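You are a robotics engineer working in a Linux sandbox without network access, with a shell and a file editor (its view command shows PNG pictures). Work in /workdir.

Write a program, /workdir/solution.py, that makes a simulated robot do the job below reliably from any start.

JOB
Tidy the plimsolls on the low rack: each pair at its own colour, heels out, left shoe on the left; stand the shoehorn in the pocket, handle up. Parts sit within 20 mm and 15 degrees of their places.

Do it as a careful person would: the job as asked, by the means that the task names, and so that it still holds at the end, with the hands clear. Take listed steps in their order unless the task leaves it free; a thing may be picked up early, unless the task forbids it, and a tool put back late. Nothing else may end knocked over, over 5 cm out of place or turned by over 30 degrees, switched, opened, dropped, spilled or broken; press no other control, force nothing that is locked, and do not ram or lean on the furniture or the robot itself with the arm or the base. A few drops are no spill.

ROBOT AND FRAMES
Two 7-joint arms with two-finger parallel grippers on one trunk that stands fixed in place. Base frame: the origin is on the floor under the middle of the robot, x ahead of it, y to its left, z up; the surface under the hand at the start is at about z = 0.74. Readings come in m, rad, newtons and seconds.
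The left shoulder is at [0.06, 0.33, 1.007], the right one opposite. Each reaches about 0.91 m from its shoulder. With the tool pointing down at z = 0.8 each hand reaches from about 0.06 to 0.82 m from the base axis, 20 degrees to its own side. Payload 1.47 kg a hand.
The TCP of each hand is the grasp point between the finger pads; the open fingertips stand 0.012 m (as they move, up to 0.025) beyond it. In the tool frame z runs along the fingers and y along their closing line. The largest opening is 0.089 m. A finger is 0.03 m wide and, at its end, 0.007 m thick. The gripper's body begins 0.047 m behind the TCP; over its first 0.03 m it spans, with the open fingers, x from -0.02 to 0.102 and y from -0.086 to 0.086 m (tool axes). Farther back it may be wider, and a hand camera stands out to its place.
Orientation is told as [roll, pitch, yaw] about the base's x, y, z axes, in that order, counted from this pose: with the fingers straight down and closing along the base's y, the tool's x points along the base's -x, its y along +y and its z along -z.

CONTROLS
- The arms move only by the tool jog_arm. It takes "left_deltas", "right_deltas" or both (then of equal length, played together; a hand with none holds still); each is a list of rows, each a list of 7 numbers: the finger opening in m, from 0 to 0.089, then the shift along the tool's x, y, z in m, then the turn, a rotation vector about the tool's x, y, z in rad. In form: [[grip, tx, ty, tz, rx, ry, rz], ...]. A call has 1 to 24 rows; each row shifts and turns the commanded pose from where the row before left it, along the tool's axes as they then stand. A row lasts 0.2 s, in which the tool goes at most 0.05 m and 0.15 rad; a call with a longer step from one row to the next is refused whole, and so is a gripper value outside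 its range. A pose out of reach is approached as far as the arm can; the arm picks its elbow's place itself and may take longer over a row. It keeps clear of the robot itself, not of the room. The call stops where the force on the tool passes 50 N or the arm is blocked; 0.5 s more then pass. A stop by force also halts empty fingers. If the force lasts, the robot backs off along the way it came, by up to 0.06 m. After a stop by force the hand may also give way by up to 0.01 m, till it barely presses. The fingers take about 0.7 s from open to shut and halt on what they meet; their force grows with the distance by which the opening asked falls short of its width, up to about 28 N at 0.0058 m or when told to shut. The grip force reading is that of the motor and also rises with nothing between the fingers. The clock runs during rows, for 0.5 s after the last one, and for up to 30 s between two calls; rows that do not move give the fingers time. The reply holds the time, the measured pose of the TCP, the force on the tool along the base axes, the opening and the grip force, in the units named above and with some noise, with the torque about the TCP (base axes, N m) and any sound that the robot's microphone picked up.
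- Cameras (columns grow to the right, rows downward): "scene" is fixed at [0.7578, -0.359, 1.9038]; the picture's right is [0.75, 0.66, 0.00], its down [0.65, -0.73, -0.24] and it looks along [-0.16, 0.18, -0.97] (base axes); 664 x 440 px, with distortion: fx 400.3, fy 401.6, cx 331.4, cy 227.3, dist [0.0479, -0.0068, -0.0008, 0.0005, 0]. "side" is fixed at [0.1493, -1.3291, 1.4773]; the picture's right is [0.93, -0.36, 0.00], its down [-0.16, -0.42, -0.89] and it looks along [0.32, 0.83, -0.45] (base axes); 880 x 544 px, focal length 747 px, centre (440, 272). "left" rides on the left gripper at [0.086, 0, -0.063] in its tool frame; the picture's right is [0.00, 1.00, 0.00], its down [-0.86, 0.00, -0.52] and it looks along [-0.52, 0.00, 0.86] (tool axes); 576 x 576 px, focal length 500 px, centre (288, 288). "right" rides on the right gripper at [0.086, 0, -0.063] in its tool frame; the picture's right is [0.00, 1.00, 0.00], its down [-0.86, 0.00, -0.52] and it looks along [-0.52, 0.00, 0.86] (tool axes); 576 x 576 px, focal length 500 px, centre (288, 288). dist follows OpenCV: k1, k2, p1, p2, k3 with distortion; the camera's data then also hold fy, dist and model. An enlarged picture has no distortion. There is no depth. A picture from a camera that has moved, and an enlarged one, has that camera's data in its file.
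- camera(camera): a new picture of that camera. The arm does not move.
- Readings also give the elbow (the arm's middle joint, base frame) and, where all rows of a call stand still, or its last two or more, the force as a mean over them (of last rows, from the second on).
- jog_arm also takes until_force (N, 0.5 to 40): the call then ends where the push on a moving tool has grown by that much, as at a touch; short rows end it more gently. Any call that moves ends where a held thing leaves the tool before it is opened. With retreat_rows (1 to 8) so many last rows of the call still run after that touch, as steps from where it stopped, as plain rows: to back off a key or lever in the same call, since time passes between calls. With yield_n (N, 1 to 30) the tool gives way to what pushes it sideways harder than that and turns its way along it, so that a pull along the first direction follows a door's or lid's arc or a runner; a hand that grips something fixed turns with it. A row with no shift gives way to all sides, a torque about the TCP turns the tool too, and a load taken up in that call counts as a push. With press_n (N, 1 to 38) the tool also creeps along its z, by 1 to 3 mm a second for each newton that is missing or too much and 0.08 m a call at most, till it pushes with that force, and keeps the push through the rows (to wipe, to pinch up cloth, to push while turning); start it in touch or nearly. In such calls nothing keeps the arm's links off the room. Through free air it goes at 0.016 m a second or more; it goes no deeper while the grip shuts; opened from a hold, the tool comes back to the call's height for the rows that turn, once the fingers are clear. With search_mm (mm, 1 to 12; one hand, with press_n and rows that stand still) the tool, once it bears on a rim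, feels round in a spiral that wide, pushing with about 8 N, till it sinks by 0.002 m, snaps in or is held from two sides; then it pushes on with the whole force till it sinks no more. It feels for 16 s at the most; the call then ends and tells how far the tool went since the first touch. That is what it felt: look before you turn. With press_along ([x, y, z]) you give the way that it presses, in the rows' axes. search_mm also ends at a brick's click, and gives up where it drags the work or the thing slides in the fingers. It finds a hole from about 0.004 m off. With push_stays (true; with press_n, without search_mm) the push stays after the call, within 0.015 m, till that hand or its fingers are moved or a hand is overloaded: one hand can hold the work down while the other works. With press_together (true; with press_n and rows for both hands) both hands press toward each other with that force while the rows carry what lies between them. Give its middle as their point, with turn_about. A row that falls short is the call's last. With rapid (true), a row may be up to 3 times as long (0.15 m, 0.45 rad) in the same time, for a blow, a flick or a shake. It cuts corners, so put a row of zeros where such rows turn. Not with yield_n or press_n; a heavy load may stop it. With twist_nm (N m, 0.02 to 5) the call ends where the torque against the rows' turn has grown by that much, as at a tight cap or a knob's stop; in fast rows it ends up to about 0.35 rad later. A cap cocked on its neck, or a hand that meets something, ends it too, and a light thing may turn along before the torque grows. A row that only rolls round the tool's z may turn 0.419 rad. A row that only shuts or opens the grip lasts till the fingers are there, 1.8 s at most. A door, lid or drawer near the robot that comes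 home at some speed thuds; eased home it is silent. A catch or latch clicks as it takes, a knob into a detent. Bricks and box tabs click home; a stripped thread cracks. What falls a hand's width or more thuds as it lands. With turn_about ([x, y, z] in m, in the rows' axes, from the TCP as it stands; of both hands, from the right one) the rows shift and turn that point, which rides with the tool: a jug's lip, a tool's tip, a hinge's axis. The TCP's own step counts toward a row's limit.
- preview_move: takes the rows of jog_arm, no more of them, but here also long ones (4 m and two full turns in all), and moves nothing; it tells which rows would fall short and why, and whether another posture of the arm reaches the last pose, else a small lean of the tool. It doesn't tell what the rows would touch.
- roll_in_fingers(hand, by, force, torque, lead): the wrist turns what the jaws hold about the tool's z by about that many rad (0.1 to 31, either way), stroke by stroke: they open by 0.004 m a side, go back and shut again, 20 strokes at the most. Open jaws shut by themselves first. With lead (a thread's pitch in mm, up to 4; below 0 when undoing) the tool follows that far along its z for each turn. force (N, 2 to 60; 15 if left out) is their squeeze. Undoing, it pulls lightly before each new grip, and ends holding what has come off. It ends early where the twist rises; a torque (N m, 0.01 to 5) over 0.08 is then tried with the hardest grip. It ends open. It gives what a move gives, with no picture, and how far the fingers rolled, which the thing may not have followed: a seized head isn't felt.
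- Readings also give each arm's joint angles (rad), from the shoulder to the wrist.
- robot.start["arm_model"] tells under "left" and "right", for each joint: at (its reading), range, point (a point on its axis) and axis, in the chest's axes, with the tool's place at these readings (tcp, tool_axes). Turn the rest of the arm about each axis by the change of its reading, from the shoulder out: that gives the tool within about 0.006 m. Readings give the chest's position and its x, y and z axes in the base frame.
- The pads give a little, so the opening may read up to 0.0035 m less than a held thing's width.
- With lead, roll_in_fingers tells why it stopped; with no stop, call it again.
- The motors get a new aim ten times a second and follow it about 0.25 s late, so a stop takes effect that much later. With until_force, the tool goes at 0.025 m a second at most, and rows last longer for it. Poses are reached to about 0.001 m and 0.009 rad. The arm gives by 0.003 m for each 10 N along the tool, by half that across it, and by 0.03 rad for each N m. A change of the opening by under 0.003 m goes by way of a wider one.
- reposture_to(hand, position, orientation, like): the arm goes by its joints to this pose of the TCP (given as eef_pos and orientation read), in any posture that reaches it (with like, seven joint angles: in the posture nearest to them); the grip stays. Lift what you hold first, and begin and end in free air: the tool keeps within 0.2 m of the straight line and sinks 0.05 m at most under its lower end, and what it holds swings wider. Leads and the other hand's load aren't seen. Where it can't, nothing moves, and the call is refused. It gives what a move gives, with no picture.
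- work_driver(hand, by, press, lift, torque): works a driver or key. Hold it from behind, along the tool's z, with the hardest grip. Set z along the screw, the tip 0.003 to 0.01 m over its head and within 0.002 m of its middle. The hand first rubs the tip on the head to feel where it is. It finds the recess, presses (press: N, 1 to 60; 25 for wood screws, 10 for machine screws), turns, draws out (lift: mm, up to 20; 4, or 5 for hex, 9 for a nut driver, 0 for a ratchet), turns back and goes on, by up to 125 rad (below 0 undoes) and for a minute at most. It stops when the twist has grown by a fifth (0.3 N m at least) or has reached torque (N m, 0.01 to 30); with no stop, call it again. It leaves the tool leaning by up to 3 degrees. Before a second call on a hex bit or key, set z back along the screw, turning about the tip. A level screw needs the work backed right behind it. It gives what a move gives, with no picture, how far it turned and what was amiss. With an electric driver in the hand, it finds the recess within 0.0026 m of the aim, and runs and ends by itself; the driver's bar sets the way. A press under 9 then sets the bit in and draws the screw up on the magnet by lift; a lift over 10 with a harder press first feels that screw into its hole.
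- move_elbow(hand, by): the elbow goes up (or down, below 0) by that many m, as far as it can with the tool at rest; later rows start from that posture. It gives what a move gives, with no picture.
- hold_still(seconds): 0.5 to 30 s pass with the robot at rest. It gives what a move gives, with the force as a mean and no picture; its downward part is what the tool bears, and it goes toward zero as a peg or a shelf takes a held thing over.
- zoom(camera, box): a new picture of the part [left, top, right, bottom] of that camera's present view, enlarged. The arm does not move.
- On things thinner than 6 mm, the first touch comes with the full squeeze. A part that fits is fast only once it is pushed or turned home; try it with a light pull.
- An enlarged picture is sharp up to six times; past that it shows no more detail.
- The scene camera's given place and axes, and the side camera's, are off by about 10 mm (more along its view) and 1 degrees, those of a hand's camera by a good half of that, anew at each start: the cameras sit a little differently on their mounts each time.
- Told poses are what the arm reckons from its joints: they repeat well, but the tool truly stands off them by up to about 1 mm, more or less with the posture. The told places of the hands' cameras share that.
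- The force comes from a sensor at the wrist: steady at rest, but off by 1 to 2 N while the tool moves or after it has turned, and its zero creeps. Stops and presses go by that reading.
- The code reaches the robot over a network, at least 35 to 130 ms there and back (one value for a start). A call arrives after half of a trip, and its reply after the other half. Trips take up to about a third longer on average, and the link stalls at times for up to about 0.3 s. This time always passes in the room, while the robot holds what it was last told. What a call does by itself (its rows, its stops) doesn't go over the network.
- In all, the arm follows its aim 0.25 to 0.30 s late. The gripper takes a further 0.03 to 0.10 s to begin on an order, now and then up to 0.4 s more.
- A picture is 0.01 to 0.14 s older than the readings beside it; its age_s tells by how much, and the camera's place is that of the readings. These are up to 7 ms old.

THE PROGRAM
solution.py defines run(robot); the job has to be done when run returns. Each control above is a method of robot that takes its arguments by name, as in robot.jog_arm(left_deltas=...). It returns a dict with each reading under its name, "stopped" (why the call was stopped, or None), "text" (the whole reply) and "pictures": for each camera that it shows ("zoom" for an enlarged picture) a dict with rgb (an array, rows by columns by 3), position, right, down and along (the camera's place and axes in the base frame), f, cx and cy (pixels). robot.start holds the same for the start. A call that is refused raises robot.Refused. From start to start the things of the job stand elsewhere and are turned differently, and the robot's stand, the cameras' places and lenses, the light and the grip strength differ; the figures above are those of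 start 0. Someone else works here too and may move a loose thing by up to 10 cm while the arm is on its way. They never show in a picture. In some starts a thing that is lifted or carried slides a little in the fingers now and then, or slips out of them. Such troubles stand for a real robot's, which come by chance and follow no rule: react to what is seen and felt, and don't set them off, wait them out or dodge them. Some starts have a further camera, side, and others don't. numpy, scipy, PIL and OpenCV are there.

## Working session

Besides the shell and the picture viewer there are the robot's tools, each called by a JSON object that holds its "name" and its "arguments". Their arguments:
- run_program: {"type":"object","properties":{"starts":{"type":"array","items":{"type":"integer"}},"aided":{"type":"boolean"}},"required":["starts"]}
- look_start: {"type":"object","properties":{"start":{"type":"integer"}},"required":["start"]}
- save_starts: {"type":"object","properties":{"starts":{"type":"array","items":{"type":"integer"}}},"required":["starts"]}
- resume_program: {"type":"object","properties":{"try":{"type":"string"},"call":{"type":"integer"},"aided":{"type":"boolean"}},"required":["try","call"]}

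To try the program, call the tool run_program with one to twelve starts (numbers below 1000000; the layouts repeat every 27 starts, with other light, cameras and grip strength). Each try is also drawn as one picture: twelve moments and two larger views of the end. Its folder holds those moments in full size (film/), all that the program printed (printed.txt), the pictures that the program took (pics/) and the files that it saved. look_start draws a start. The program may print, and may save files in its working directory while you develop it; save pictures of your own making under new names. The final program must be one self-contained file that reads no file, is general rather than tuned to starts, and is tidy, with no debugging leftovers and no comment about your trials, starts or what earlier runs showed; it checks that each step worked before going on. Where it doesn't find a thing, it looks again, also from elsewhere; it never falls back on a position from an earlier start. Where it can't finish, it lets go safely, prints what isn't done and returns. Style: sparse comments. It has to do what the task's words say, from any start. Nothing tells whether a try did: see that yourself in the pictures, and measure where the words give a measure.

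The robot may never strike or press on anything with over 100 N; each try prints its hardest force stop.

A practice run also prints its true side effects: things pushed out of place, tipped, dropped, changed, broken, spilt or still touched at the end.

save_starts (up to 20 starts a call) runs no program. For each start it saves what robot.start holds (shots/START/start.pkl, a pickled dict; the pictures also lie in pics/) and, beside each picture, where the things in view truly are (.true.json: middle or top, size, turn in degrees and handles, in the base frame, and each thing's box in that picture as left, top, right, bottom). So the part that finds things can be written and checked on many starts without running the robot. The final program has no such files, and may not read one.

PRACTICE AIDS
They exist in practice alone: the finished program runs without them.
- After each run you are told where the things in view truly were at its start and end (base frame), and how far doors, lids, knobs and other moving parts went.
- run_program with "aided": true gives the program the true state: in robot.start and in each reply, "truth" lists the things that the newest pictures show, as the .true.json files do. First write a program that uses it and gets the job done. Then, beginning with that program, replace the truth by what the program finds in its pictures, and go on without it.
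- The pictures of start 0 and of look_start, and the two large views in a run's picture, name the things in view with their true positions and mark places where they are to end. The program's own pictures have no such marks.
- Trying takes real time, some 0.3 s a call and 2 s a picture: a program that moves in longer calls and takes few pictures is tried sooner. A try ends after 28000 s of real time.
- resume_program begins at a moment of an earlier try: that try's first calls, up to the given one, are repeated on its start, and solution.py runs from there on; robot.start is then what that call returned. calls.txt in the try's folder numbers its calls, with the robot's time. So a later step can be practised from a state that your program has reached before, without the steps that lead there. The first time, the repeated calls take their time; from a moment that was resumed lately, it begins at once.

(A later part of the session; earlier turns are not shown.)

```bash
cd /workdir && sed -n 420,900p solution.py
```

```text
        flat = pose[2, 3] < TABLE + 0.014 and abs(tilt(pose[:, 0]) - 88) < 8 and abs(pose[2, 2]) > 0.5
        self.found(self.lying(frame([*pose[:2, 3], TABLE], heading(pose[:, 0]))) if flat else pose, flat)

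    def releases(self, spot):
        for roll in [0] if self.flat else [0, 180, 55, -55, 125, -125]:
            yield 150 * bool(roll % 180), self.rolled(spot, roll)


def blade_edges(view, mask):
    """Left and right edge of the shoehorn between the fingers, in each row of the picture above them."""
    mask = mask[:345]
    middle = 200 + int(np.convolve(mask[150:, 200:376].sum(0), np.hanning(60), "same").argmax())
    left, right = np.argmin(mask[:, middle::-1], 1), np.argmin(mask[:, middle:], 1)
    rows = np.flatnonzero(np.minimum(left, right) > 10)
    if len(rows) < 60:
        return None
    rough = np.stack([np.c_[middle - left[rows], rows], np.c_[middle + right[rows], rows]])
    offsets = np.arange(-3, 4)
    steps = norm(np.diff([np.float32(sample(view.rgb, rough + [d, 0])) for d in offsets], axis=0)) ** 2 + 0.1
    return rough + np.tensordot(offsets[1:] - 0.5, steps / steps.sum(0), 1)[..., None] * [1, 0]


def blade_widths(view, edges, pose):
    """Places along a shoehorn in that pose, and how wide it seems at each."""
    left, right = local(pose, view.on_plane(edges, pose[:3, 3], pose[:3, 2]))
    return (left + right)[:, 0] / 2, abs(left - right)[:, 1]


def ring_twist(views, pose):
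    """How far a standing shoehorn is turned about its length from that pose, by the outline of its ring."""
    angles = np.radians(np.arange(-115, 116, 10))
    spokes = np.c_[np.cos(angles), np.sin(angles), 0 * angles]
    maps = [cv2.GaussianBlur(np.float32(view.maps["glossy purple"]), (0, 0), 2) for view in views]

    def errors(x):
        ring = pose @ frame(x[:3], roll=x[3])
        core, outward = apply(ring, 0.009 * spokes), spokes @ ring[:3, :3].T
        shades = []
        for view, purple in zip(views, maps):
            aside = unit(np.cross(np.cross(ring[:3, 2], outward), core - view.at))
            outline = core + x[4] * aside * np.sign((aside * outward).sum(1, keepdims=True))
            shades.append(map_coordinates(purple, view.pixels(outline).T[::-1], order=1))
        return np.concatenate(shades) - 127

    return least_squares(errors, [0.0768, 0, 0, 0, 0.0025], x_scale=[0.001, 0.001, 0.001, 5, 0.001]).x[3]


class Matcher:
    """Finds the pose in which a thing best explains some views.

    `decoys` are point clouds of other things of the same colour; they count as unknown.
    `part` picks the points of the thing that are not hidden.
    """

    def __init__(self, thing, views, decoys=(), part=slice(None)):
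        self.thing, self.views = thing, views
        paints, layer = np.unique(thing.paint, return_inverse=True)
        self.surface = np.float32(thing.points - thing.middle)[part], np.float32(thing.normals)[part], layer[part]
        self.atlases, self.traces = [], []
        for view in views:
            maps = dict(view.maps)
            maps["gum"] = np.uint8(0.9 * cv2.add(maps["orange"], maps["yellow"]) * self.dull(view))
            cap = np.full_like(maps["gum"], 255)
            for cloud in decoys:
                if view.shows(cloud).any():
                    cv2.fillConvexPoly(cap, cv2.convexHull(np.int32(view.pixels(cloud).clip(-3000, 3000))), 90)
            maps[thing.colour] = np.minimum(maps[thing.colour], cap)
            maps["mixed"] = cv2.add(maps[thing.colour], maps["white"])
            self.atlases.append(np.vstack([np.pad(maps[p], 2, constant_values=90) for p in paints]))
            trace = np.max([maps[p] for p in paints if p in (thing.colour, "gum")], 0)
            self.traces.append(cv2.GaussianBlur(trace, (0, 0), 7))

    @staticmethod
    def dull(view):
        light = view.rgb.max(2)
        return light < 0.85 * np.percentile(light, 80)

    def likeness(self, turns, centres, every=1, rim=0.0025):
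        points, normals, layer = (values[::every] for values in self.surface)
        total = 0
        for view, atlas in zip(self.views, self.atlases):
            eye = np.einsum("nij,ni->nj", turns, view.at - centres)
            facing = (eye @ normals.T - (points * normals).sum(1)) / norm(eye)[:, None]
            axes, origin = np.float32(view.axes.T @ turns), np.float32((centres - view.at) @ view.axes)
            height, width = view.rgb.shape[:2]

            def shade(offset):
                x, y, z = (axes @ (points + offset * normals).T + origin[..., None]).transpose(1, 0, 2)
                scale = np.float32(view.focal[0]) / np.maximum(z, 0.01)
                columns = np.clip(x * scale + float(view.centre[0]) + 2, 0, width + 3)
                rows = np.clip(y * scale + float(view.centre[1]) + 2, 0, height + 3)
                return cv2.remap(atlas, columns, rows + np.float32(layer * (height + 4)), cv2.INTER_LINEAR) / 255

            front = np.clip(3 * facing, 0, 1)
            edge = np.clip(1 - abs(facing) / 0.4, 0, 1)
            total += 0.7 * (front * shade(0)).sum(1) / (front.sum(1) + 1)
            total += 0.3 * (edge * (shade(-rim) - shade(rim))).sum(1) / (edge.sum(1) + 1)
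        sunk = TABLE - 0.004 - (turns[:, 2] @ points.T).min(1) - centres[:, 2]
        return total / len(self.views) - 10 * np.maximum(sunk, 0)

    def scores(self, poses, rim=0.0025):
        poses = np.array(poses)
        return self.likeness(poses[:, :3, :3], poses[:, :3] @ np.r_[self.thing.middle, 1], rim=rim)

    def climb(self, turns, centres, stages):
        for keep, children, spread, every in stages:
            best = np.argsort(-self.likeness(turns, centres, every))[:keep]
            turns, centres = turns[best], centres[best]
            for _ in range(4):
                steps = RNG.normal(size=(len(turns), children, 6)) * spread
                steps[:, 0] = 0
                twist = Rotation.from_rotvec(steps[..., 3:].reshape(-1, 3) * [35, 15, 15]).as_matrix()
                turns = np.repeat(turns, children, 0) @ twist
                centres = (centres[:, None] + steps[..., :3]).reshape(-1, 3)
                scores = self.likeness(turns, centres, every, 0.001 + spread / 2).reshape(-1, children)
                best = scores.argmax(1) + children * np.arange(len(scores))
                turns, centres = turns[best], centres[best]
        best = scores.max(1).argmax()
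        pose = frame(centres[best])
        pose[:3, :3] = turns[best]
        return pose @ frame(-self.thing.middle), scores.max()

    def refine(self, pose):
        return self.climb(np.repeat(pose[None, :3, :3], 3, 0), np.tile(apply(pose, self.thing.middle), (3, 1)),
                          [(3, 50, 0.004, 1), (2, 60, 0.002, 1), (1, 100, 0.001, 1), (1, 100, 0.0004, 1)])

    def search(self, near):
        reach = np.arange(-0.25, 0.25, 0.01)
        spots = grid(near[0] + reach, near[1] + reach, TABLE + np.arange(0.008, 0.18, 0.012))
        trace = np.mean([sample(t, v.pixels(spots).reshape(len(reach), -1, 2), 50).ravel()
                         for v, t in zip(self.views, self.traces)], 0)
        odds = (trace + 1) ** 8
        centres = RNG.choice(spots, 5000, p=odds / odds.sum())
        angles = RNG.uniform(-180, 180, (5000, 3)) * [1, 0.5, 1]
        angles[:, 1:] *= RNG.uniform(0.1, 1, (5000, 2))
        turns = Rotation.from_euler("ZYX", angles, degrees=True).as_matrix()
        pose, _ = self.climb(turns, centres, [(200, 8, 0.012, 9), (60, 16, 0.008, 5), (16, 30, 0.004, 3),
                                              (6, 40, 0.002, 1)])
        return max((self.refine(self.thing.rolled(pose, roll)) for roll in (0, 90)), key=lambda fit: fit[1])


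# ---------------------------------------------------------------- the rack
# Its frame lies on the table under the middle of the bars, with x toward the board of cards.

BARS = 0.045
BOARD = 0.100
CARD_PITCH = 0.172
CARD_LETTER = np.array([0.0332, 0.109])  # size and height
POCKET = np.array([0.0, -0.5487, 0.075])
POCKET_FLOOR = 0.011
HOOP = np.array([0.527, 0.119])  # distance from the middle and height
SLOTS = {"L": 0.0395, "R": -0.0395}


def card_middle(index):
    return (2.5 - index) * CARD_PITCH


def rack_cloud():
    along = np.arange(-0.535, 0.536, 0.005)
    arc = np.radians(np.arange(0, 181, 3))
    parts = [grid([0.100, 0.1075], along[3:-3], [0.06, 0.08, 0.1, 0.115, 0.132]),
             grid([-0.093, -0.068, -0.024, 0.021, 0.065], along, [0.045]),
             grid(np.arange(-0.093, 0.104, 0.005), [-0.535, -0.52, 0.52, 0.535], [0.025, 0.049]),
             grid(np.arange(-0.024, 0.025, 0.004), [-0.0115, 0.0115], [-0.04, -0.02, 0]) + POCKET]
    for end, (out, side) in itertools.product((-HOOP[0], HOOP[0]), ((0.0065, 0), (0, 0.0065), (0, -0.0065))):
        parts.append(np.stack([0.005 + (0.092 + out) * np.cos(arc), end + side + 0 * arc,
                               0.047 + (HOOP[1] - 0.047 + out) * np.sin(arc)], -1))
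    return np.vstack(parts)


def rough_rack(view):
    """The row of shoes as seen from afar; x points away from the robot."""
    xs, ys = np.arange(0.1, 1.1, 0.01), np.arange(-1.1, 1.1, 0.01)
    found = []
    for yaw in range(-30, 31):
        pixels = view.pixels(apply(frame(yaw=yaw), grid(xs, ys, [TABLE + 0.07]))).reshape(len(xs), -1, 2)
        flat = {name: np.float32(sample(view.maps[name], pixels, 0)) / 255 for name in (*COLOURS, "red")}
        inner = {name: cv2.boxFilter(m, -1, (105, 19), normalize=False) for name, m in flat.items()}
        outer = cv2.boxFilter(flat["red"], -1, (125, 29), normalize=False) - inner["red"]
        score = sum(np.minimum(inner[c] / 60, 1) for c in COLOURS) / 6 + outer / 1630 - inner["red"] / 1995
        i, j = np.unravel_index(score.argmax(), score.shape)
        found.append((score.max(), frame(yaw=yaw) @ frame([xs[i], ys[j], TABLE])))
    return max(found, key=lambda f: f[0])


def letter_level(view, letter):
    """The height of a letter on a card or on a shoe that stands on the rack, else None."""
    at = view.on_plane(letter.at + np.outer([0.5, -0.5], letter.span[:, 0]), UP * (TABLE + CARD_LETTER[1]))
    size = norm(at[0] - at[1]) / CARD_LETTER[0]
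    if abs(size - 1) < 0.15 and letter.paper in COLOURS:
        return CARD_LETTER[1]
    if 0.45 < size < 0.62 and letter.paper == "white":
        return BARS + LABELS[letter.side][0, 2]
    return None


def landmarks(views):
    """Sightings of the letters, grouped by letter."""
    groups = {}
    for view in views:
        for letter in view.letters:
            level = letter_level(view, letter)
            if level:
                colour = letter.paper if level == CARD_LETTER[1] else letter.around
                groups.setdefault((level, colour, letter.side), []).append((view, letter))
    return groups


def calibrate(views):
    """The camera offset with which all views agree on where the letters are, or None."""
    groups = {key: seen for key, seen in landmarks(views).items() if len(seen) > 1}
    if sum(map(len, groups.values())) < 16:
        return None

    def scatter(x):
        for view in views:
            view.remount(x[:6])
        out = [x * [0.02, 0.02, 0.02, 0.015, 0.015, 0.015, 0.3]]
        for (level, _, _), seen in groups.items():
            spots = np.array([view.on_plane(letter.at, UP * (TABLE + level + x[6])) for view, letter in seen])
            out.append(np.ravel(spots - np.roll(spots, 1, 0)))
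        return np.concatenate(out)

    x = least_squares(scatter, np.zeros(7), loss="soft_l1", f_scale=0.001, x_scale=0.01).x
    x = least_squares(scatter, x, loss="cauchy", f_scale=0.0007, x_scale=0.01).x
    return x[:6] if np.percentile(abs(scatter(x)), 80) < 0.0015 else None


def read_cards(views, order=None):
    """The rack's pose and the colours of its cards from left to right, or None."""
    seen = [(view.on_plane(letter.at + np.outer([0, 0.5, -0.5], letter.span[:, 0]), UP * (TABLE + level)),
             colour, side)
            for (level, colour, side), group in landmarks(views).items() if level == CARD_LETTER[1]
            for view, letter in group]
    needed = 4 if order else len(COLOURS)
    if len({colour for _, colour, _ in seen}) < needed:
        return None
    leftward = unit(np.median([at[2] - at[1] for at, _, _ in seen], 0))
    order = order or sorted(COLOURS, key=lambda c: -np.median([at[0] @ leftward for at, k, _ in seen if k == c]))
    spots = np.array([at[0] for at, _, _ in seen])
    places = np.array([[BOARD, card_middle(order.index(colour)) + SLOTS[side], 0] for _, colour, side in seen])

    def errors(x):
        return (apply(frame([x[0], x[1], TABLE], x[2]), places) - spots)[:, :2].ravel()

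    x = least_squares(errors, [*spots.mean(0)[:2], heading(leftward) - 90]).x
    x = least_squares(errors, x, loss="soft_l1", f_scale=0.001).x
    fitting = [colour for (_, colour, _), error in zip(seen, norm(errors(x).reshape(-1, 2))) if error < 0.006]
    if len(set(fitting)) < needed or len(fitting) < 0.75 * len(seen):
        return None
    return frame([x[0], x[1], TABLE], x[2]), order


def find_pocket(view, rack, expected):
    """The middle of the pocket's dark rim, in the rack's frame, or None."""
    shifts = grid(np.arange(-0.012, 0.012, 0.0005), np.arange(-0.008, 0.008, 0.0005), [0])
    outward = np.sign(expected[1])

    def darkness(grow):
        rim = np.vstack([grid(np.linspace(-0.02, 0.02, 12), [outward * (0.0115 + grow)], [0]),
                         grid([-0.0235 - grow, 0.0235 + grow], outward * np.linspace(-0.002, 0.009, 6), [0])])
        pixels = view.pixels(apply(rack, expected + shifts[:, None] + rim))
        return 1 - sample(view.maps["red"], pixels).mean(1) / 255

    contrast = darkness(-0.0007) + darkness(-0.002) - darkness(0.0007) - darkness(0.002)
    return expected + shifts[contrast.argmax()] if contrast.max() > 1 else None


def purple_patches(view, site):
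    """Middles of patches on the table that may be the shoehorn."""
    xs, ys = np.arange(-0.35, 0.15, 0.004), np.arange(-0.8, 0.8, 0.004)
    flat = sample(view.maps["purple"], view.pixels(apply(site, grid(xs, ys, [0.008]))).reshape(len(xs), -1, 2), 0)
    _, _, boxes, middles = cv2.connectedComponentsWithStats(np.uint8(flat > 150))
    return [apply(site, [xs[int(row)], ys[int(column)], 0.008])
            for box, (column, row) in zip(boxes[1:], middles[1:]) if 50 < box[4] < 450]


# ---------------------------------------------------------------- the arms
# A stance is [x, y, z, yaw, pitch, roll] of a tool; its yaw is unwrapped as the wrist is wound.

DOWN = np.diag([-1.0, 1.0, -1.0, 1.0])
LENS = np.array([0.086, 0.0, -0.063])
GAZE = np.array([-0.517, 0.0, 0.856])
WIDE = 0.089
STRETCH = 0.635


class Slipped(Exception):
    """The held thing has left the hand."""


def tool(stance):
    return frame(stance[:3], *stance[3:]) @ DOWN


def stance_of(pose, yaw_near=0):
    yaw, pitch, roll = Rotation.from_matrix((pose @ DOWN)[:3, :3]).as_euler("ZYX", degrees=True)
    return np.array([*pose[:3, 3], yaw_near + wrap(yaw - yaw_near), pitch, roll])


def shifted(stance, by):
    return stance + np.r_[by, 0, 0, 0]


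def raised(stance, height):
    return shifted(stance, UP * max(height - stance[2], 0))


def way_out(pose):
    """The steepest direction that keeps the fingers in their own planes."""
    return unit(UP - pose[2, 1] * pose[:3, 1])


def backed(stance, distance):
    return shifted(stance, distance * way_out(tool(stance)))


def hand_boxes(opening):
    """Boxes round the +y half of the fingers, their links, the camera and the wrist, in the tool's frame."""
    tip, y = np.interp(opening, [0.032, 0.068, WIDE], [0.0246, 0.019, 0.012]), opening / 2
    knuckle = 0.0555 + 0.355 * opening
    return np.array([[[-0.0155, y, tip - 0.040], [0.0155, y + 0.007, tip]],
                     [[-0.009, y, tip - 0.040], [0.009, y + 0.0125, tip - 0.010]],
                     [[-0.016, y - 0.002, tip - 0.052], [0.016, y + 0.020, tip - 0.040]],
                     [[-0.016, y, tip - 0.066], [0.016, knuckle - 0.012, tip - 0.052]],
                     [[-0.020, 0, -0.080], [0.020, knuckle, tip - 0.066]],
                     [[0, 0, -0.130], [0.104, 0.045, -0.055]],
                     [[-0.060, 0, -0.320], [0.060, 0.055, -0.080]]])


def hand_corners(pose, opening):
    boxes = hand_boxes(opening)
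    corners = np.where(grid(*[[0, 1]] * 3), boxes[:, 1:], boxes[:, :1]).reshape(-1, 3)
    return apply(pose, np.vstack([corners, corners * [1, -1, 1]]))


def box_gaps(boxes, points):
    points = np.where([False, True, False], abs(points), points)[:, None]
    return np.maximum(boxes[:, 0] - points, points - boxes[:, 1]).max(2).min(1)


def hand_gap(pose, opening, cloud):
    points = local(pose, cloud)
    near = (abs(points[:, 1]) < 0.11) & (abs(points[:, 0]) < 0.12) & (points[:, 2] < 0.04)
    return box_gaps(hand_boxes(opening), points[near]).min(initial=0.02)


def steps_between(a, b, step):
    d = b - a
    count = int(np.ceil(max(1, norm(d[:3]) / step, np.radians(norm(d[3:5]) + abs(d[5])) / 0.145)))
    return list(np.linspace(a, b, count + 1)[1:])


class Arm:
    def __init__(self, robot, name):
        self.robot, self.name = robot, name
        self.side = 1 if name == "left" else -1
        self.shoulder = np.array([0.06, 0.33 * self.side, 1.007])
        self.rest = np.array([0.30, 0.50 * self.side, 1.06])
        self.mount = np.zeros(6)
        self.opening = WIDE
        self.held = self.view = None
        self.read(robot.start)

    def read(self, reply):
        self.joints = np.array(reply[self.name + "_joint angles"])
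        self.width = reply[self.name + "_width"]
        stance = np.r_[reply[self.name + "_eef_pos"], np.degrees(reply[self.name + "_orientation"])[::-1]]
        self.stance = stance_of(tool(stance), self.azimuth(tool(stance)) + 180 + self.side * np.degrees(self.joints[6]))

    def wrist(self, pose):
        return pose[:3, 3] - 0.247 * pose[:3, 2] - self.shoulder

    def azimuth(self, pose):
        return heading(self.wrist(pose))

    def stretch(self, pose):
        wrist = self.wrist(pose) @ pose[:3, :3]
        return np.hypot(wrist[2], norm(wrist[:2]) - 0.076)

    def windings(self, pose):
        """The stances in which the last joint can give this pose, each with a cost."""
        for twist in (90, 270):
            stance = stance_of(pose, self.azimuth(pose) + twist)
            wound = stance[3] - self.azimuth(pose) - 180
            excess = max(abs(wound) - 175, 0) * (1 if wound * self.side < 0 else 2)
            if excess < 25 and (wound < 0) == (twist < 180):
                yield 4 * excess, stance

    def rows(self, path):
        poses = [tool(stance) for stance in path]
        moves = [np.linalg.inv(a) @ b for a, b in zip(poses, poses[1:])]
        return {self.name + "_deltas": [[self.opening, *m[:3, 3].tolist(),
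                                         *Rotation.from_matrix(m[:3, :3]).as_rotvec().tolist()] for m in moves]}

    def path(self, way, step):
        path = [self.stance]
        for stance in way:
            path += steps_between(path[-1], stance, step)
        return path

    def jog(self, path, **limits):
        reply = self.robot.jog_arm(**self.rows(path), **limits)
        self.read(reply)
        if self.held and ("left the tool" in (reply["stopped"] or "") or self.width < 0.004):
            raise Slipped
        return not reply["stopped"] and within(tool(self.stance), tool(path[-1]), 0.008, 3)

    def move(self, *way, step=0.048, **limits):
        """Go through these stances; tells whether the last one was reached."""
        path = self.path(way, step)
        return all(self.jog(path[i:i + 25], **limits) for i in range(0, len(path) - 1, 24))

    def can_move(self, way):
        path = self.path(way, 0.048)
        picks = np.unique(np.linspace(0, len(path) - 1, 25).round().astype(int))
        try:
            reply = self.robot.preview_move(**self.rows([path[i] for i in picks]))
        except self.robot.Refused:
            return True
        return not any("fall short" in key for key in reply)

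    def fingers(self, opening, rows=1):
        self.opening = float(opening)
        self.jog([self.stance] * (rows + 1))

    def shut(self, gently):
        for opening in np.arange(self.opening - 0.006, 0.025, -0.006) if gently else ():
            self.fingers(opening)
        self.fingers(0)

    def look(self):
        self.view = View(self.robot.camera(camera=self.name)["pictures"][self.name], self.mount)
        return self.view

    def sees(self, view, points):
        """Which points show in its picture, past the fingers."""
        hand, fingers = tool(self.stance), hand_boxes(self.width)[:4]
        sights = np.linspace(local(hand, points), local(hand, view.at), 20)
        return view.shows(points, 10) & np.all([box_gaps(fingers, s) > 0.002 for s in sights], 0)

    def cramped(self):
        return abs(self.joints[2]) > 0.9

    def straighten(self):
        """Take the resting place with the elbow upright."""
        azimuth = heading(self.rest - self.shoulder)
        wound = np.clip(self.joints[6], -2.2, 2.2)
        yaw = np.radians(wrap(azimuth + 180 + self.side * np.degrees(wound)))
        try:
            self.read(self.robot.reposture_to(
                hand=self.name, position=self.rest.tolist(), orientation=[0.0, 0.0, float(yaw)],
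                like=[-float(np.radians(abs(azimuth))), -0.4, 0.0, 2.2, 0.0, 1.35, float(wound)]))
        except self.robot.Refused:
            self.read(self.robot.move_elbow(hand=self.name, by=0.2))


# ---------------------------------------------------------------- grasps

Grasp = namedtuple("Grasp", "key cost opening pose settled")
Move = namedtuple("Move", "cost thing arm grasp pick place goal")


def shoe_grasp(cost, opening, at, yaw, lean, roll):
    """A pinch round `at`; squeezed, the shoe settles with its sides or its sole nearly flat on a pad."""
    def pose(angle):
        return frame(at, roll=angle) @ frame(yaw=yaw, pitch=lean) @ DOWN
    square = 90 * round(roll / 90)
    return Grasp((*at, yaw, lean, roll), cost, opening, pose(roll), pose(np.clip(roll, square - 13, square + 13)))


def horn_grasp(cost, opening, x, yaw, lean, roll):
    height = 0.024 * np.cos(np.radians(lean)) + 0.0155 * np.sin(np.radians(abs(lean))) - 0.0055

    def pose(angle):
        return frame(roll=angle) @ frame([x, 0, height], yaw, lean) @ DOWN
    square = 90 * round(roll / 90)
    return Grasp((x, yaw, lean, roll), cost, opening, pose(roll), pose((roll + square) / 2))
```

```bash
cd /workdir && sed -n 900,1260p solution.py
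```

```text
def final_grasps(thing):
    """Grasps with which a thing that lies flat can go straight to its place."""
    if isinstance(thing, Horn):
        return [horn_grasp(4 * abs(lean - 48), opening, 0.058, 0, lean, 0)
                for lean, opening in ((48, 0.04), (54, 0.034), (42, 0.034))]
    y = 0.0025 if thing.side == "L" else -0.0025
    holds = [(0, 0.064, (-0.014, y, 0.042), 0), (60, 0.060, (-0.003, y, 0.052), 0),
             (30, 0.060, (-0.012, y - 0.002, 0.045), 8), (30, 0.060, (-0.012, y + 0.002, 0.045), -8)]
    return [shoe_grasp(cost + 3 * abs(lean - 8), opening, at, 180, lean, roll)
            for lean in (8, 0, 18, -8, 28, -16) for cost, opening, at, roll in holds]


def any_grasps(thing):
    """Grasps with which a thing can be brought to the table, however it lies."""
    if isinstance(thing, Horn):
        return [horn_grasp(abs(lean) + 4 * abs(skew) + yaw / 6 + 1000 * (x - 0.032), 0.029 if skew else 0.036,
                           x, yaw, lean, square + skew)
                for x in (0.032, 0.055) for yaw in (0, 180) for lean in (0, 25, -25, 50)
                for square in (0, 90, 180, 270) for skew in (0, 12, -12, 22, -22, 35, -35)]
    grasps = final_grasps(thing) if thing.flat else []
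    leans = (5, 30, -20, 48, -48) if thing.steep() else (5, 30, -20)
    for roll, x, yaw, lean in itertools.product(range(-180, 180, 15), (-0.014, -0.045), (180, 0), leans):
        skew = abs(roll - 90 * round(roll / 90))
        cost = 100 + 3 * skew + abs(roll) + 40 * (yaw == 0) + 60 * (x < -0.02) + abs(lean)
        if abs(roll) <= 30:
            at = x, -0.012 * np.sin(np.radians(roll)), 0.044
            grasps.append(shoe_grasp(cost, 0.068 + skew / 4000, at, yaw, lean, roll))
        elif skew <= 30:
            at = x, -0.008 * np.sin(np.radians(roll)), 0.029
            grasps.append(shoe_grasp(cost, 0.082, at, yaw, lean, roll))
    return grasps


# ---------------------------------------------------------------- the job

BACK = 0.130  # the hands keep this side of whatever stands behind the rack
LANE = 0.175  # the middle of the bare strip in front of it
TRIES = 8


class Job:
    def __init__(self, robot):
        self.robot = robot
        self.arms = [Arm(robot, "left"), Arm(robot, "right")]
        self.active = self.arms[1]
        self.shoes = {(colour, side): Shoe(colour, side) for colour in COLOURS for side in SLOTS}
        self.horn = Horn()
        self.things = [*self.shoes.values(), self.horn]
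        self.rack_points = rack_cloud()
        self.rack = self.order = self.pocket = None
        self.site = None  # the rack's frame, turned so that x points away from the robot
        self.horn_stands = False
        self.failures = Counter()

    # ---- room to move

    def known(self, *ignored):
        return [t for t in self.things if t.pose is not None and t not in ignored]

    def travel_height(self, arm, stances):
        tops = [t.cloud()[:, 2].max() for t in self.known(arm.held) if not t.lost]
        top = max([TABLE + 0.132 + 0.05 * any(t.lost for t in self.things), *tops])
        hang = 0.042
        for stance in stances:
            hang = max(hang, stance[2] - hand_corners(tool(stance), arm.opening)[:, 2].min())
            if arm.held:
                hang = max(hang, stance[2] - apply(tool(stance) @ arm.held.grip, arm.held.points)[:, 2].min())
        return top + hang + 0.03

    def overhang(self, pose):
        return -1 if self.site is None else local(self.site, hand_corners(pose, WIDE))[:, 0].max() - BACK

    def route(self, arm, start, end):
        """Up, across and down to `end`, bent where room, reach or the table's edge demand it."""
        height = self.travel_height(arm, np.linspace(start, end, 4))
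        way = steps_between(raised(start, height), raised(end, height), 0.03 if arm.held else 0.046)
        for stance in way[:-1] if arm.held else ():
            load = apply(tool(stance) @ arm.held.grip, arm.held.middle)
            stance[:3] -= self.site[:3, 0] * min(local(self.site, load)[0] + LANE, 0)
        for stance in way[:-1] if end[2] >= height else way:
            if self.overhang(tool(stance)) > 0:
                stance[:3] -= self.site[:3, 0] * self.overhang(tool(stance))
            stance[:2] -= unit(arm.wrist(tool(stance))[:2]) * 1.2 * max(arm.stretch(tool(stance)) - STRETCH, 0)
        way = [raised(start, height)] * int(start[2] < height - 0.004) + way
        if arm.held is self.horn and not any(shoe.lost for shoe in self.shoes.values()):
            way = self.lowered(way, self.horn)
        return way + [end]

    def lowered(self, way, thing):
        """That way with the held thing as low as leaves room round it and the hand."""
        cloud = self.obstacles(thing)
        tree = KDTree(cloud)

        def has_room(stance):
            load = apply(tool(stance) @ thing.grip, thing.points[::5])
            return (np.vstack([load, hand_corners(tool(stance), 0.03)])[:, 2].min() > TABLE + 0.05
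                    and hand_gap(tool(stance), 0.03, cloud) > 0.015 and tree.query(load)[0].min() > 0.035)

        drops = [next(d for d in itertools.count(0, 0.01) if not has_room(shifted(stance, -(d + 0.01) * UP)))
                 for stance in way]
        return [shifted(stance, -drop * UP) for stance, drop in zip(way, minimum_filter1d(np.float64(drops), 5))]

    def above(self, arm, stance):
        clear = backed(stance, 0.06)
        return raised(clear, self.travel_height(arm, [clear]))

    def travel(self, arm, stance):
        if arm.move(*self.route(arm, arm.stance, stance)):
            return True
        self.park(arm, straighten=True)
        return arm.move(*self.route(arm, arm.stance, stance))

    def park(self, arm, straighten=False):
        straighten |= arm.cramped()
        if norm(arm.stance[:3] - arm.rest) > 0.02:
            twist = np.clip(arm.stance[3] - arm.azimuth(tool(arm.stance)), 60, 300)
            stance = np.r_[arm.rest, heading(arm.rest - arm.shoulder) + twist, 0, 0]
            straighten |= not arm.move(*self.route(arm, arm.stance, stance))
        if straighten or arm.cramped():
            arm.straighten()

    def use(self, arm):
        self.park(self.arms[arm is self.arms[0]])
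        if arm.cramped():
            self.park(arm)
        self.active = arm
        return arm

    def arm_near(self, point):
        return self.use(self.arms[int(point[1] + 0.06 * self.active.side < 0)])

    # ---- looking

    def look_at(self, arm, target, yaw, pitch, distance):
        """A picture of the target, from as near the asked direction as room and reach allow."""
        options = []
        for lean, roll in grid(range(-30, 31, 5), range(-30, 31, 5)):
            pose = frame(target, heading(self.site[:, 0]) + yaw, pitch + lean, roll) @ DOWN
            pose = pose @ frame(-LENS - distance * GAZE)
            excess = max(arm.stretch(pose) - 0.62, 0) + 3 * max(self.overhang(pose), 0)
            options.append((np.hypot(lean, roll) + 3000 * excess, pose))
        pose = min(options, key=lambda o: o[0])[1]
        stance = min(arm.windings(pose), key=lambda w: 2 * w[0] + abs(w[1][3] - arm.stance[3]))[1]
        stance = shifted(stance, -self.site[:3, 0] * max(self.overhang(pose), 0))
        arm.opening = WIDE
        self.travel(arm, raised(stance, self.travel_height(arm, [stance])))
        return arm.look()

    def scene(self, parked=True):
        for arm in self.arms if parked else ():
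            self.park(arm)
        return View(self.robot.camera(camera="scene")["pictures"]["scene"])

    def set_rack(self, rack):
        self.rack = rack
        self.site = rack @ frame(yaw=0 if rack[0, 0] > 0 else 180)
        self.pocket = None

    def survey(self):
        """Find the rack, true up the hand cameras, and read the cards and the shoes."""
        scenes = [self.scene(parked=False), self.scene()]
        self.site = max(map(rough_rack, scenes), key=lambda found: found[0])[1]
        views = {arm: [] for arm in self.arms}
        for shift in (0, 0.05, -0.05):
            mounts = []
            for arm in self.arms:
                self.use(arm)
                inner, outer = 0.13 * arm.side - self.site[1, 3] / 2, 0.40 * arm.side
                middle = (inner + outer) / 2
                for along, yaw, pitch in ((inner, 20, 8), (outer, 30, 8), (middle, 90, 30),
                                          (inner, 180, 20), (outer, 180, 20), (middle, 270, 25)):
                    target = apply(self.site, [-0.02, along + shift, 0.07])
                    views[arm].append(self.look_at(arm, target, yaw * arm.side, pitch, 0.32))
                mounts.append(calibrate(views[arm]))
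            seen = sum(views.values(), [])
            cards = all(mount is not None for mount in mounts) and read_cards(seen)
            if cards:
                break
        else:
            raise Stuck("the rack's cards could not be read")
        for arm, mount in zip(self.arms, mounts):
            arm.mount = mount
        self.set_rack(cards[0])
        self.order = cards[1]
        self.settle(seen)
        self.find(self.horn, [spot for view in scenes[::-1] + seen for spot in purple_patches(view, self.site)])

    def sightings(self, view):
        """Shoes whose labels show them standing flat: pose and misfit of each."""
        found = {}
        for letter in view.letters:
            shoe = self.shoes.get((letter.around, letter.side))
            if shoe and letter.paper == "white" and tilt(-view.rays(letter.at)) < 45:
                pose, misfit = min((shoe.pose_from(view, letter, level) for level in (TABLE, TABLE + BARS)),
                                   key=lambda fit: fit[1])
                x, y, z = local(self.rack, pose[:3, 3])
                borne = (z > BARS / 2) == (abs(x) < BOARD and abs(y) < HOOP[0])
                if borne and misfit < 0.11 and view.shows(apply(pose, LABELS[shoe.side][0]), 25):
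                    found[shoe] = pose, misfit
        return found

    def settle(self, views):
        """Accept lost shoes as standing flat where two views agree on them."""
        sightings = [self.sightings(view) for view in views]
        for shoe in self.shoes.values():
            seen = sorted((found[shoe] for found in sightings if shoe in found), key=lambda fit: fit[1])
            for (a, _), (b, _) in itertools.combinations(seen, 2):
                if shoe.lost and within(a, b, 0.005, 5):
                    shoe.found(a, flat=True)

    def observe(self, view):
        """Bring the standing shoes up to date; gives those that the view confirms."""
        confirmed = []
        for shoe, (pose, misfit) in self.sightings(view).items():
            rival = first(t for t in self.known(shoe) if not t.lost and within(pose, t.pose, 0.015, 20))
            if rival and rival.colour == shoe.colour:  # it was taken for its mate
                rival.pose, rival.lost = shoe.pose, True
                shoe.found(pose, flat=True)
            elif shoe.flat and not shoe.lost and not rival:
                if misfit < 0.05 or not within(pose, shoe.pose, 0.006, 5):
                    shoe.pose = pose
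                confirmed.append(shoe)
        return confirmed

    def matcher(self, thing, views):
        decoys = [t.cloud() for t in self.known(thing) if t.colour == thing.colour and not t.lost]
        if thing.colour in self.order:
            along = card_middle(self.order.index(thing.colour)) + np.array([-0.08, 0.08])
            card = apply(self.rack, grid([BOARD], along, [0.059, 0.125]))
            decoys.append(card)
        return Matcher(thing, views, decoys)

    def examine(self, thing, spot):
        """Look at a spot from three sides, then where the thing seems to lie nearby: pose and likeness of each fit."""
        for _ in range(3):
            arm, views = self.arm_near(spot), []
            for yaw in (90, 180, 270) if arm.stance[3] < 180 else (270, 180, 90):
                views.append(self.look_at(arm, spot, yaw, 15, 0.31))
                self.observe(views[-1])
                self.settle(views)
                if not thing.lost:
                    return
            pose, likeness = self.matcher(thing, views).search(spot)
            centre = apply(pose, thing.middle)
            if norm(centre - spot) < 0.06:
                yield pose, likeness
            if likeness < 0.42 or norm(centre - spot) < 0.01:
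                return
            spot = centre

    def places_to_search(self, thing, hints):
        yield from sorted(hints, key=lambda spot: norm(spot - self.site[:3, 3]) // 0.6)
        if thing.pose is not None:
            yield np.r_[thing.centre()[:2], TABLE + 0.06]
        if thing is self.horn:
            yield from purple_patches(self.scene(), self.site)
        sweep = apply(self.site, grid([0.02, -0.15], np.linspace(-0.55, 0.55, 6), [0.05]))
        yield from sorted(sweep, key=lambda spot: norm(spot - self.active.stance[:3]))

    def find(self, thing, hints=()):
        """Search till its label or a good fit shows it; if it is partly hidden, take the best fit of all."""
        thing.lost = True
        searched, best = [], (None, 0.46)
        for spot in self.places_to_search(thing, hints):
            if any(norm(spot - other) < 0.06 for other in searched):
                continue
            searched.append(spot)
            for fit in self.examine(thing, spot):
                best = max(best, fit, key=lambda f: f[1])
                if best[1] > 0.52:
                    thing.matched(best[0])
                    break
            if not thing.lost:
                return True
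        thing.pose = None
        thing.misses += 3
        if best[0] is not None:
            thing.matched(best[0])
        return not thing.lost

    def confirm(self, thing, arm):
        """Whether the arm's camera shows the thing where it is thought to be; unseen, it counts as lost."""
        view, before = arm.look(), thing.pose
        if thing in self.observe(view):
            return within(before, thing.pose, 0.010, 8)
        thing.lost = thing.lost or thing is not self.horn and thing.label_due(view, before)
        part = arm.sees(view, apply(before, thing.points))
        if not thing.lost and part.sum() >= 40:
            shifts = grid(*[np.linspace(-0.024, 0.024, 13)] * 2, [0])
            scores = Matcher(thing, [view], part=part).scores([frame(shift) @ before for shift in shifts])
            needed = max(scores.max(), 0.55 if thing.flat and thing is not self.horn else 0.5)
            thing.lost = scores[norm(shifts) < 0.0095].max() + 0.03 + 0.05 * min(thing.misses, 3) < needed
        return not thing.lost

    # ---- planning

    def home(self, shoe):
        return self.rack @ frame([-0.002, card_middle(self.order.index(shoe.colour)) + SLOTS[shoe.side], BARS])

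    def in_pocket(self, lift, aside, yaw=0, pitch=0):
        pocket = POCKET if self.pocket is None else self.pocket
        foot = frame([*pocket[:2], POCKET_FLOOR + lift], 90 * np.sign(pocket[1]), -90)
        return self.rack @ foot @ frame([0, 0, aside], yaw, pitch) @ frame([0.0875, 0, 0])

    def at_home(self, shoe):
        slack = (0.007, 5) if shoe.placings < 3 else (0.014, 10)
        return not shoe.lost and not shoe.fell and within(shoe.pose, self.home(shoe), *slack)

    def in_the_way(self, thing, pose, gap):
        outline = KDTree(apply(pose, thing.points)[:, :2])
        return [t for t in self.known(thing)
                if norm(t.centre() - pose[:3, 3]) < 0.25 and outline.query(t.cloud()[:, :2])[0].min() < gap]

    def obstacles(self, *ignored):
        return np.vstack([apply(self.rack, self.rack_points), *(t.cloud() for t in self.known(*ignored))])

    def stances(self, pose, opening, cloud):
        """Each arm's ways of bringing its open hand to this pose: cost, arm, stance."""
        lean = tilt(-pose[:, 2])
        if lean > 56 or self.overhang(pose) > 0:
            return []
        out = way_out(pose)
        lift = max(TABLE + 0.002 - hand_corners(pose, opening)[:, 2].min(), 0) / out[2]
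        if lift > opening / 3:
            return []
        pose = frame(lift * out) @ pose
        gap = min(hand_gap(frame(d * out) @ pose, opening, cloud) for d in (0, 0.025, 0.05))
        if gap < -0.001:
            return []
        cost = 4000 * lift + 20000 * max(0.005 - gap, 0) + lean / 2
        high = frame(0.06 * out + UP * max(TABLE + 0.15 - pose[2, 3], 0.02)) @ pose
        found = []
        for arm in self.arms:
            stretch = max(arm.stretch(pose), arm.stretch(high))
            if stretch < STRETCH and norm(arm.wrist(pose)[:2]) > 0.2:
                reach = 100 * stretch + 3000 * max(stretch - 0.58, 0)
                found += [(cost + reach + winding, arm, stance) for winding, stance in arm.windings(pose)]
        return found

    def picks(self, thing, pose, grasps):
        cloud = self.obstacles(thing)
        cloud = cloud[norm(cloud - pose[:3, 3]) < 0.3]
        picks = [(grasp, self.stances(pose @ grasp.pose, grasp.opening, cloud)) for grasp in grasps]
        return [pick for pick in picks if pick[1]]

    def best_move(self, thing, picks, goal, gone=()):
        cloud = self.obstacles(thing, *gone)
        cloud = cloud[norm(cloud - goal[:3, 3]) < 0.3]
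        moves = []
        for grasp, starts in picks:
            ends = self.stances(goal @ grasp.settled, grasp.opening, cloud)
            for (to_pick, arm, pick), (to_place, same, place) in itertools.product(starts, ends):
                if arm is same:
                    cost = grasp.cost + to_pick + to_place + abs(place[3] - pick[3]) / 2
                    cost += 150 * self.failures[thing, arm, grasp.key] + 40 * self.failures[thing, arm]
                    moves.append(Move(cost, thing, arm, grasp, pick, place, goal))
        return min(moves, key=lambda move: move.cost, default=None)

    def final_move(self, thing, pose):
        """The move that takes a thing from this pose to its place once that is vacant."""
```

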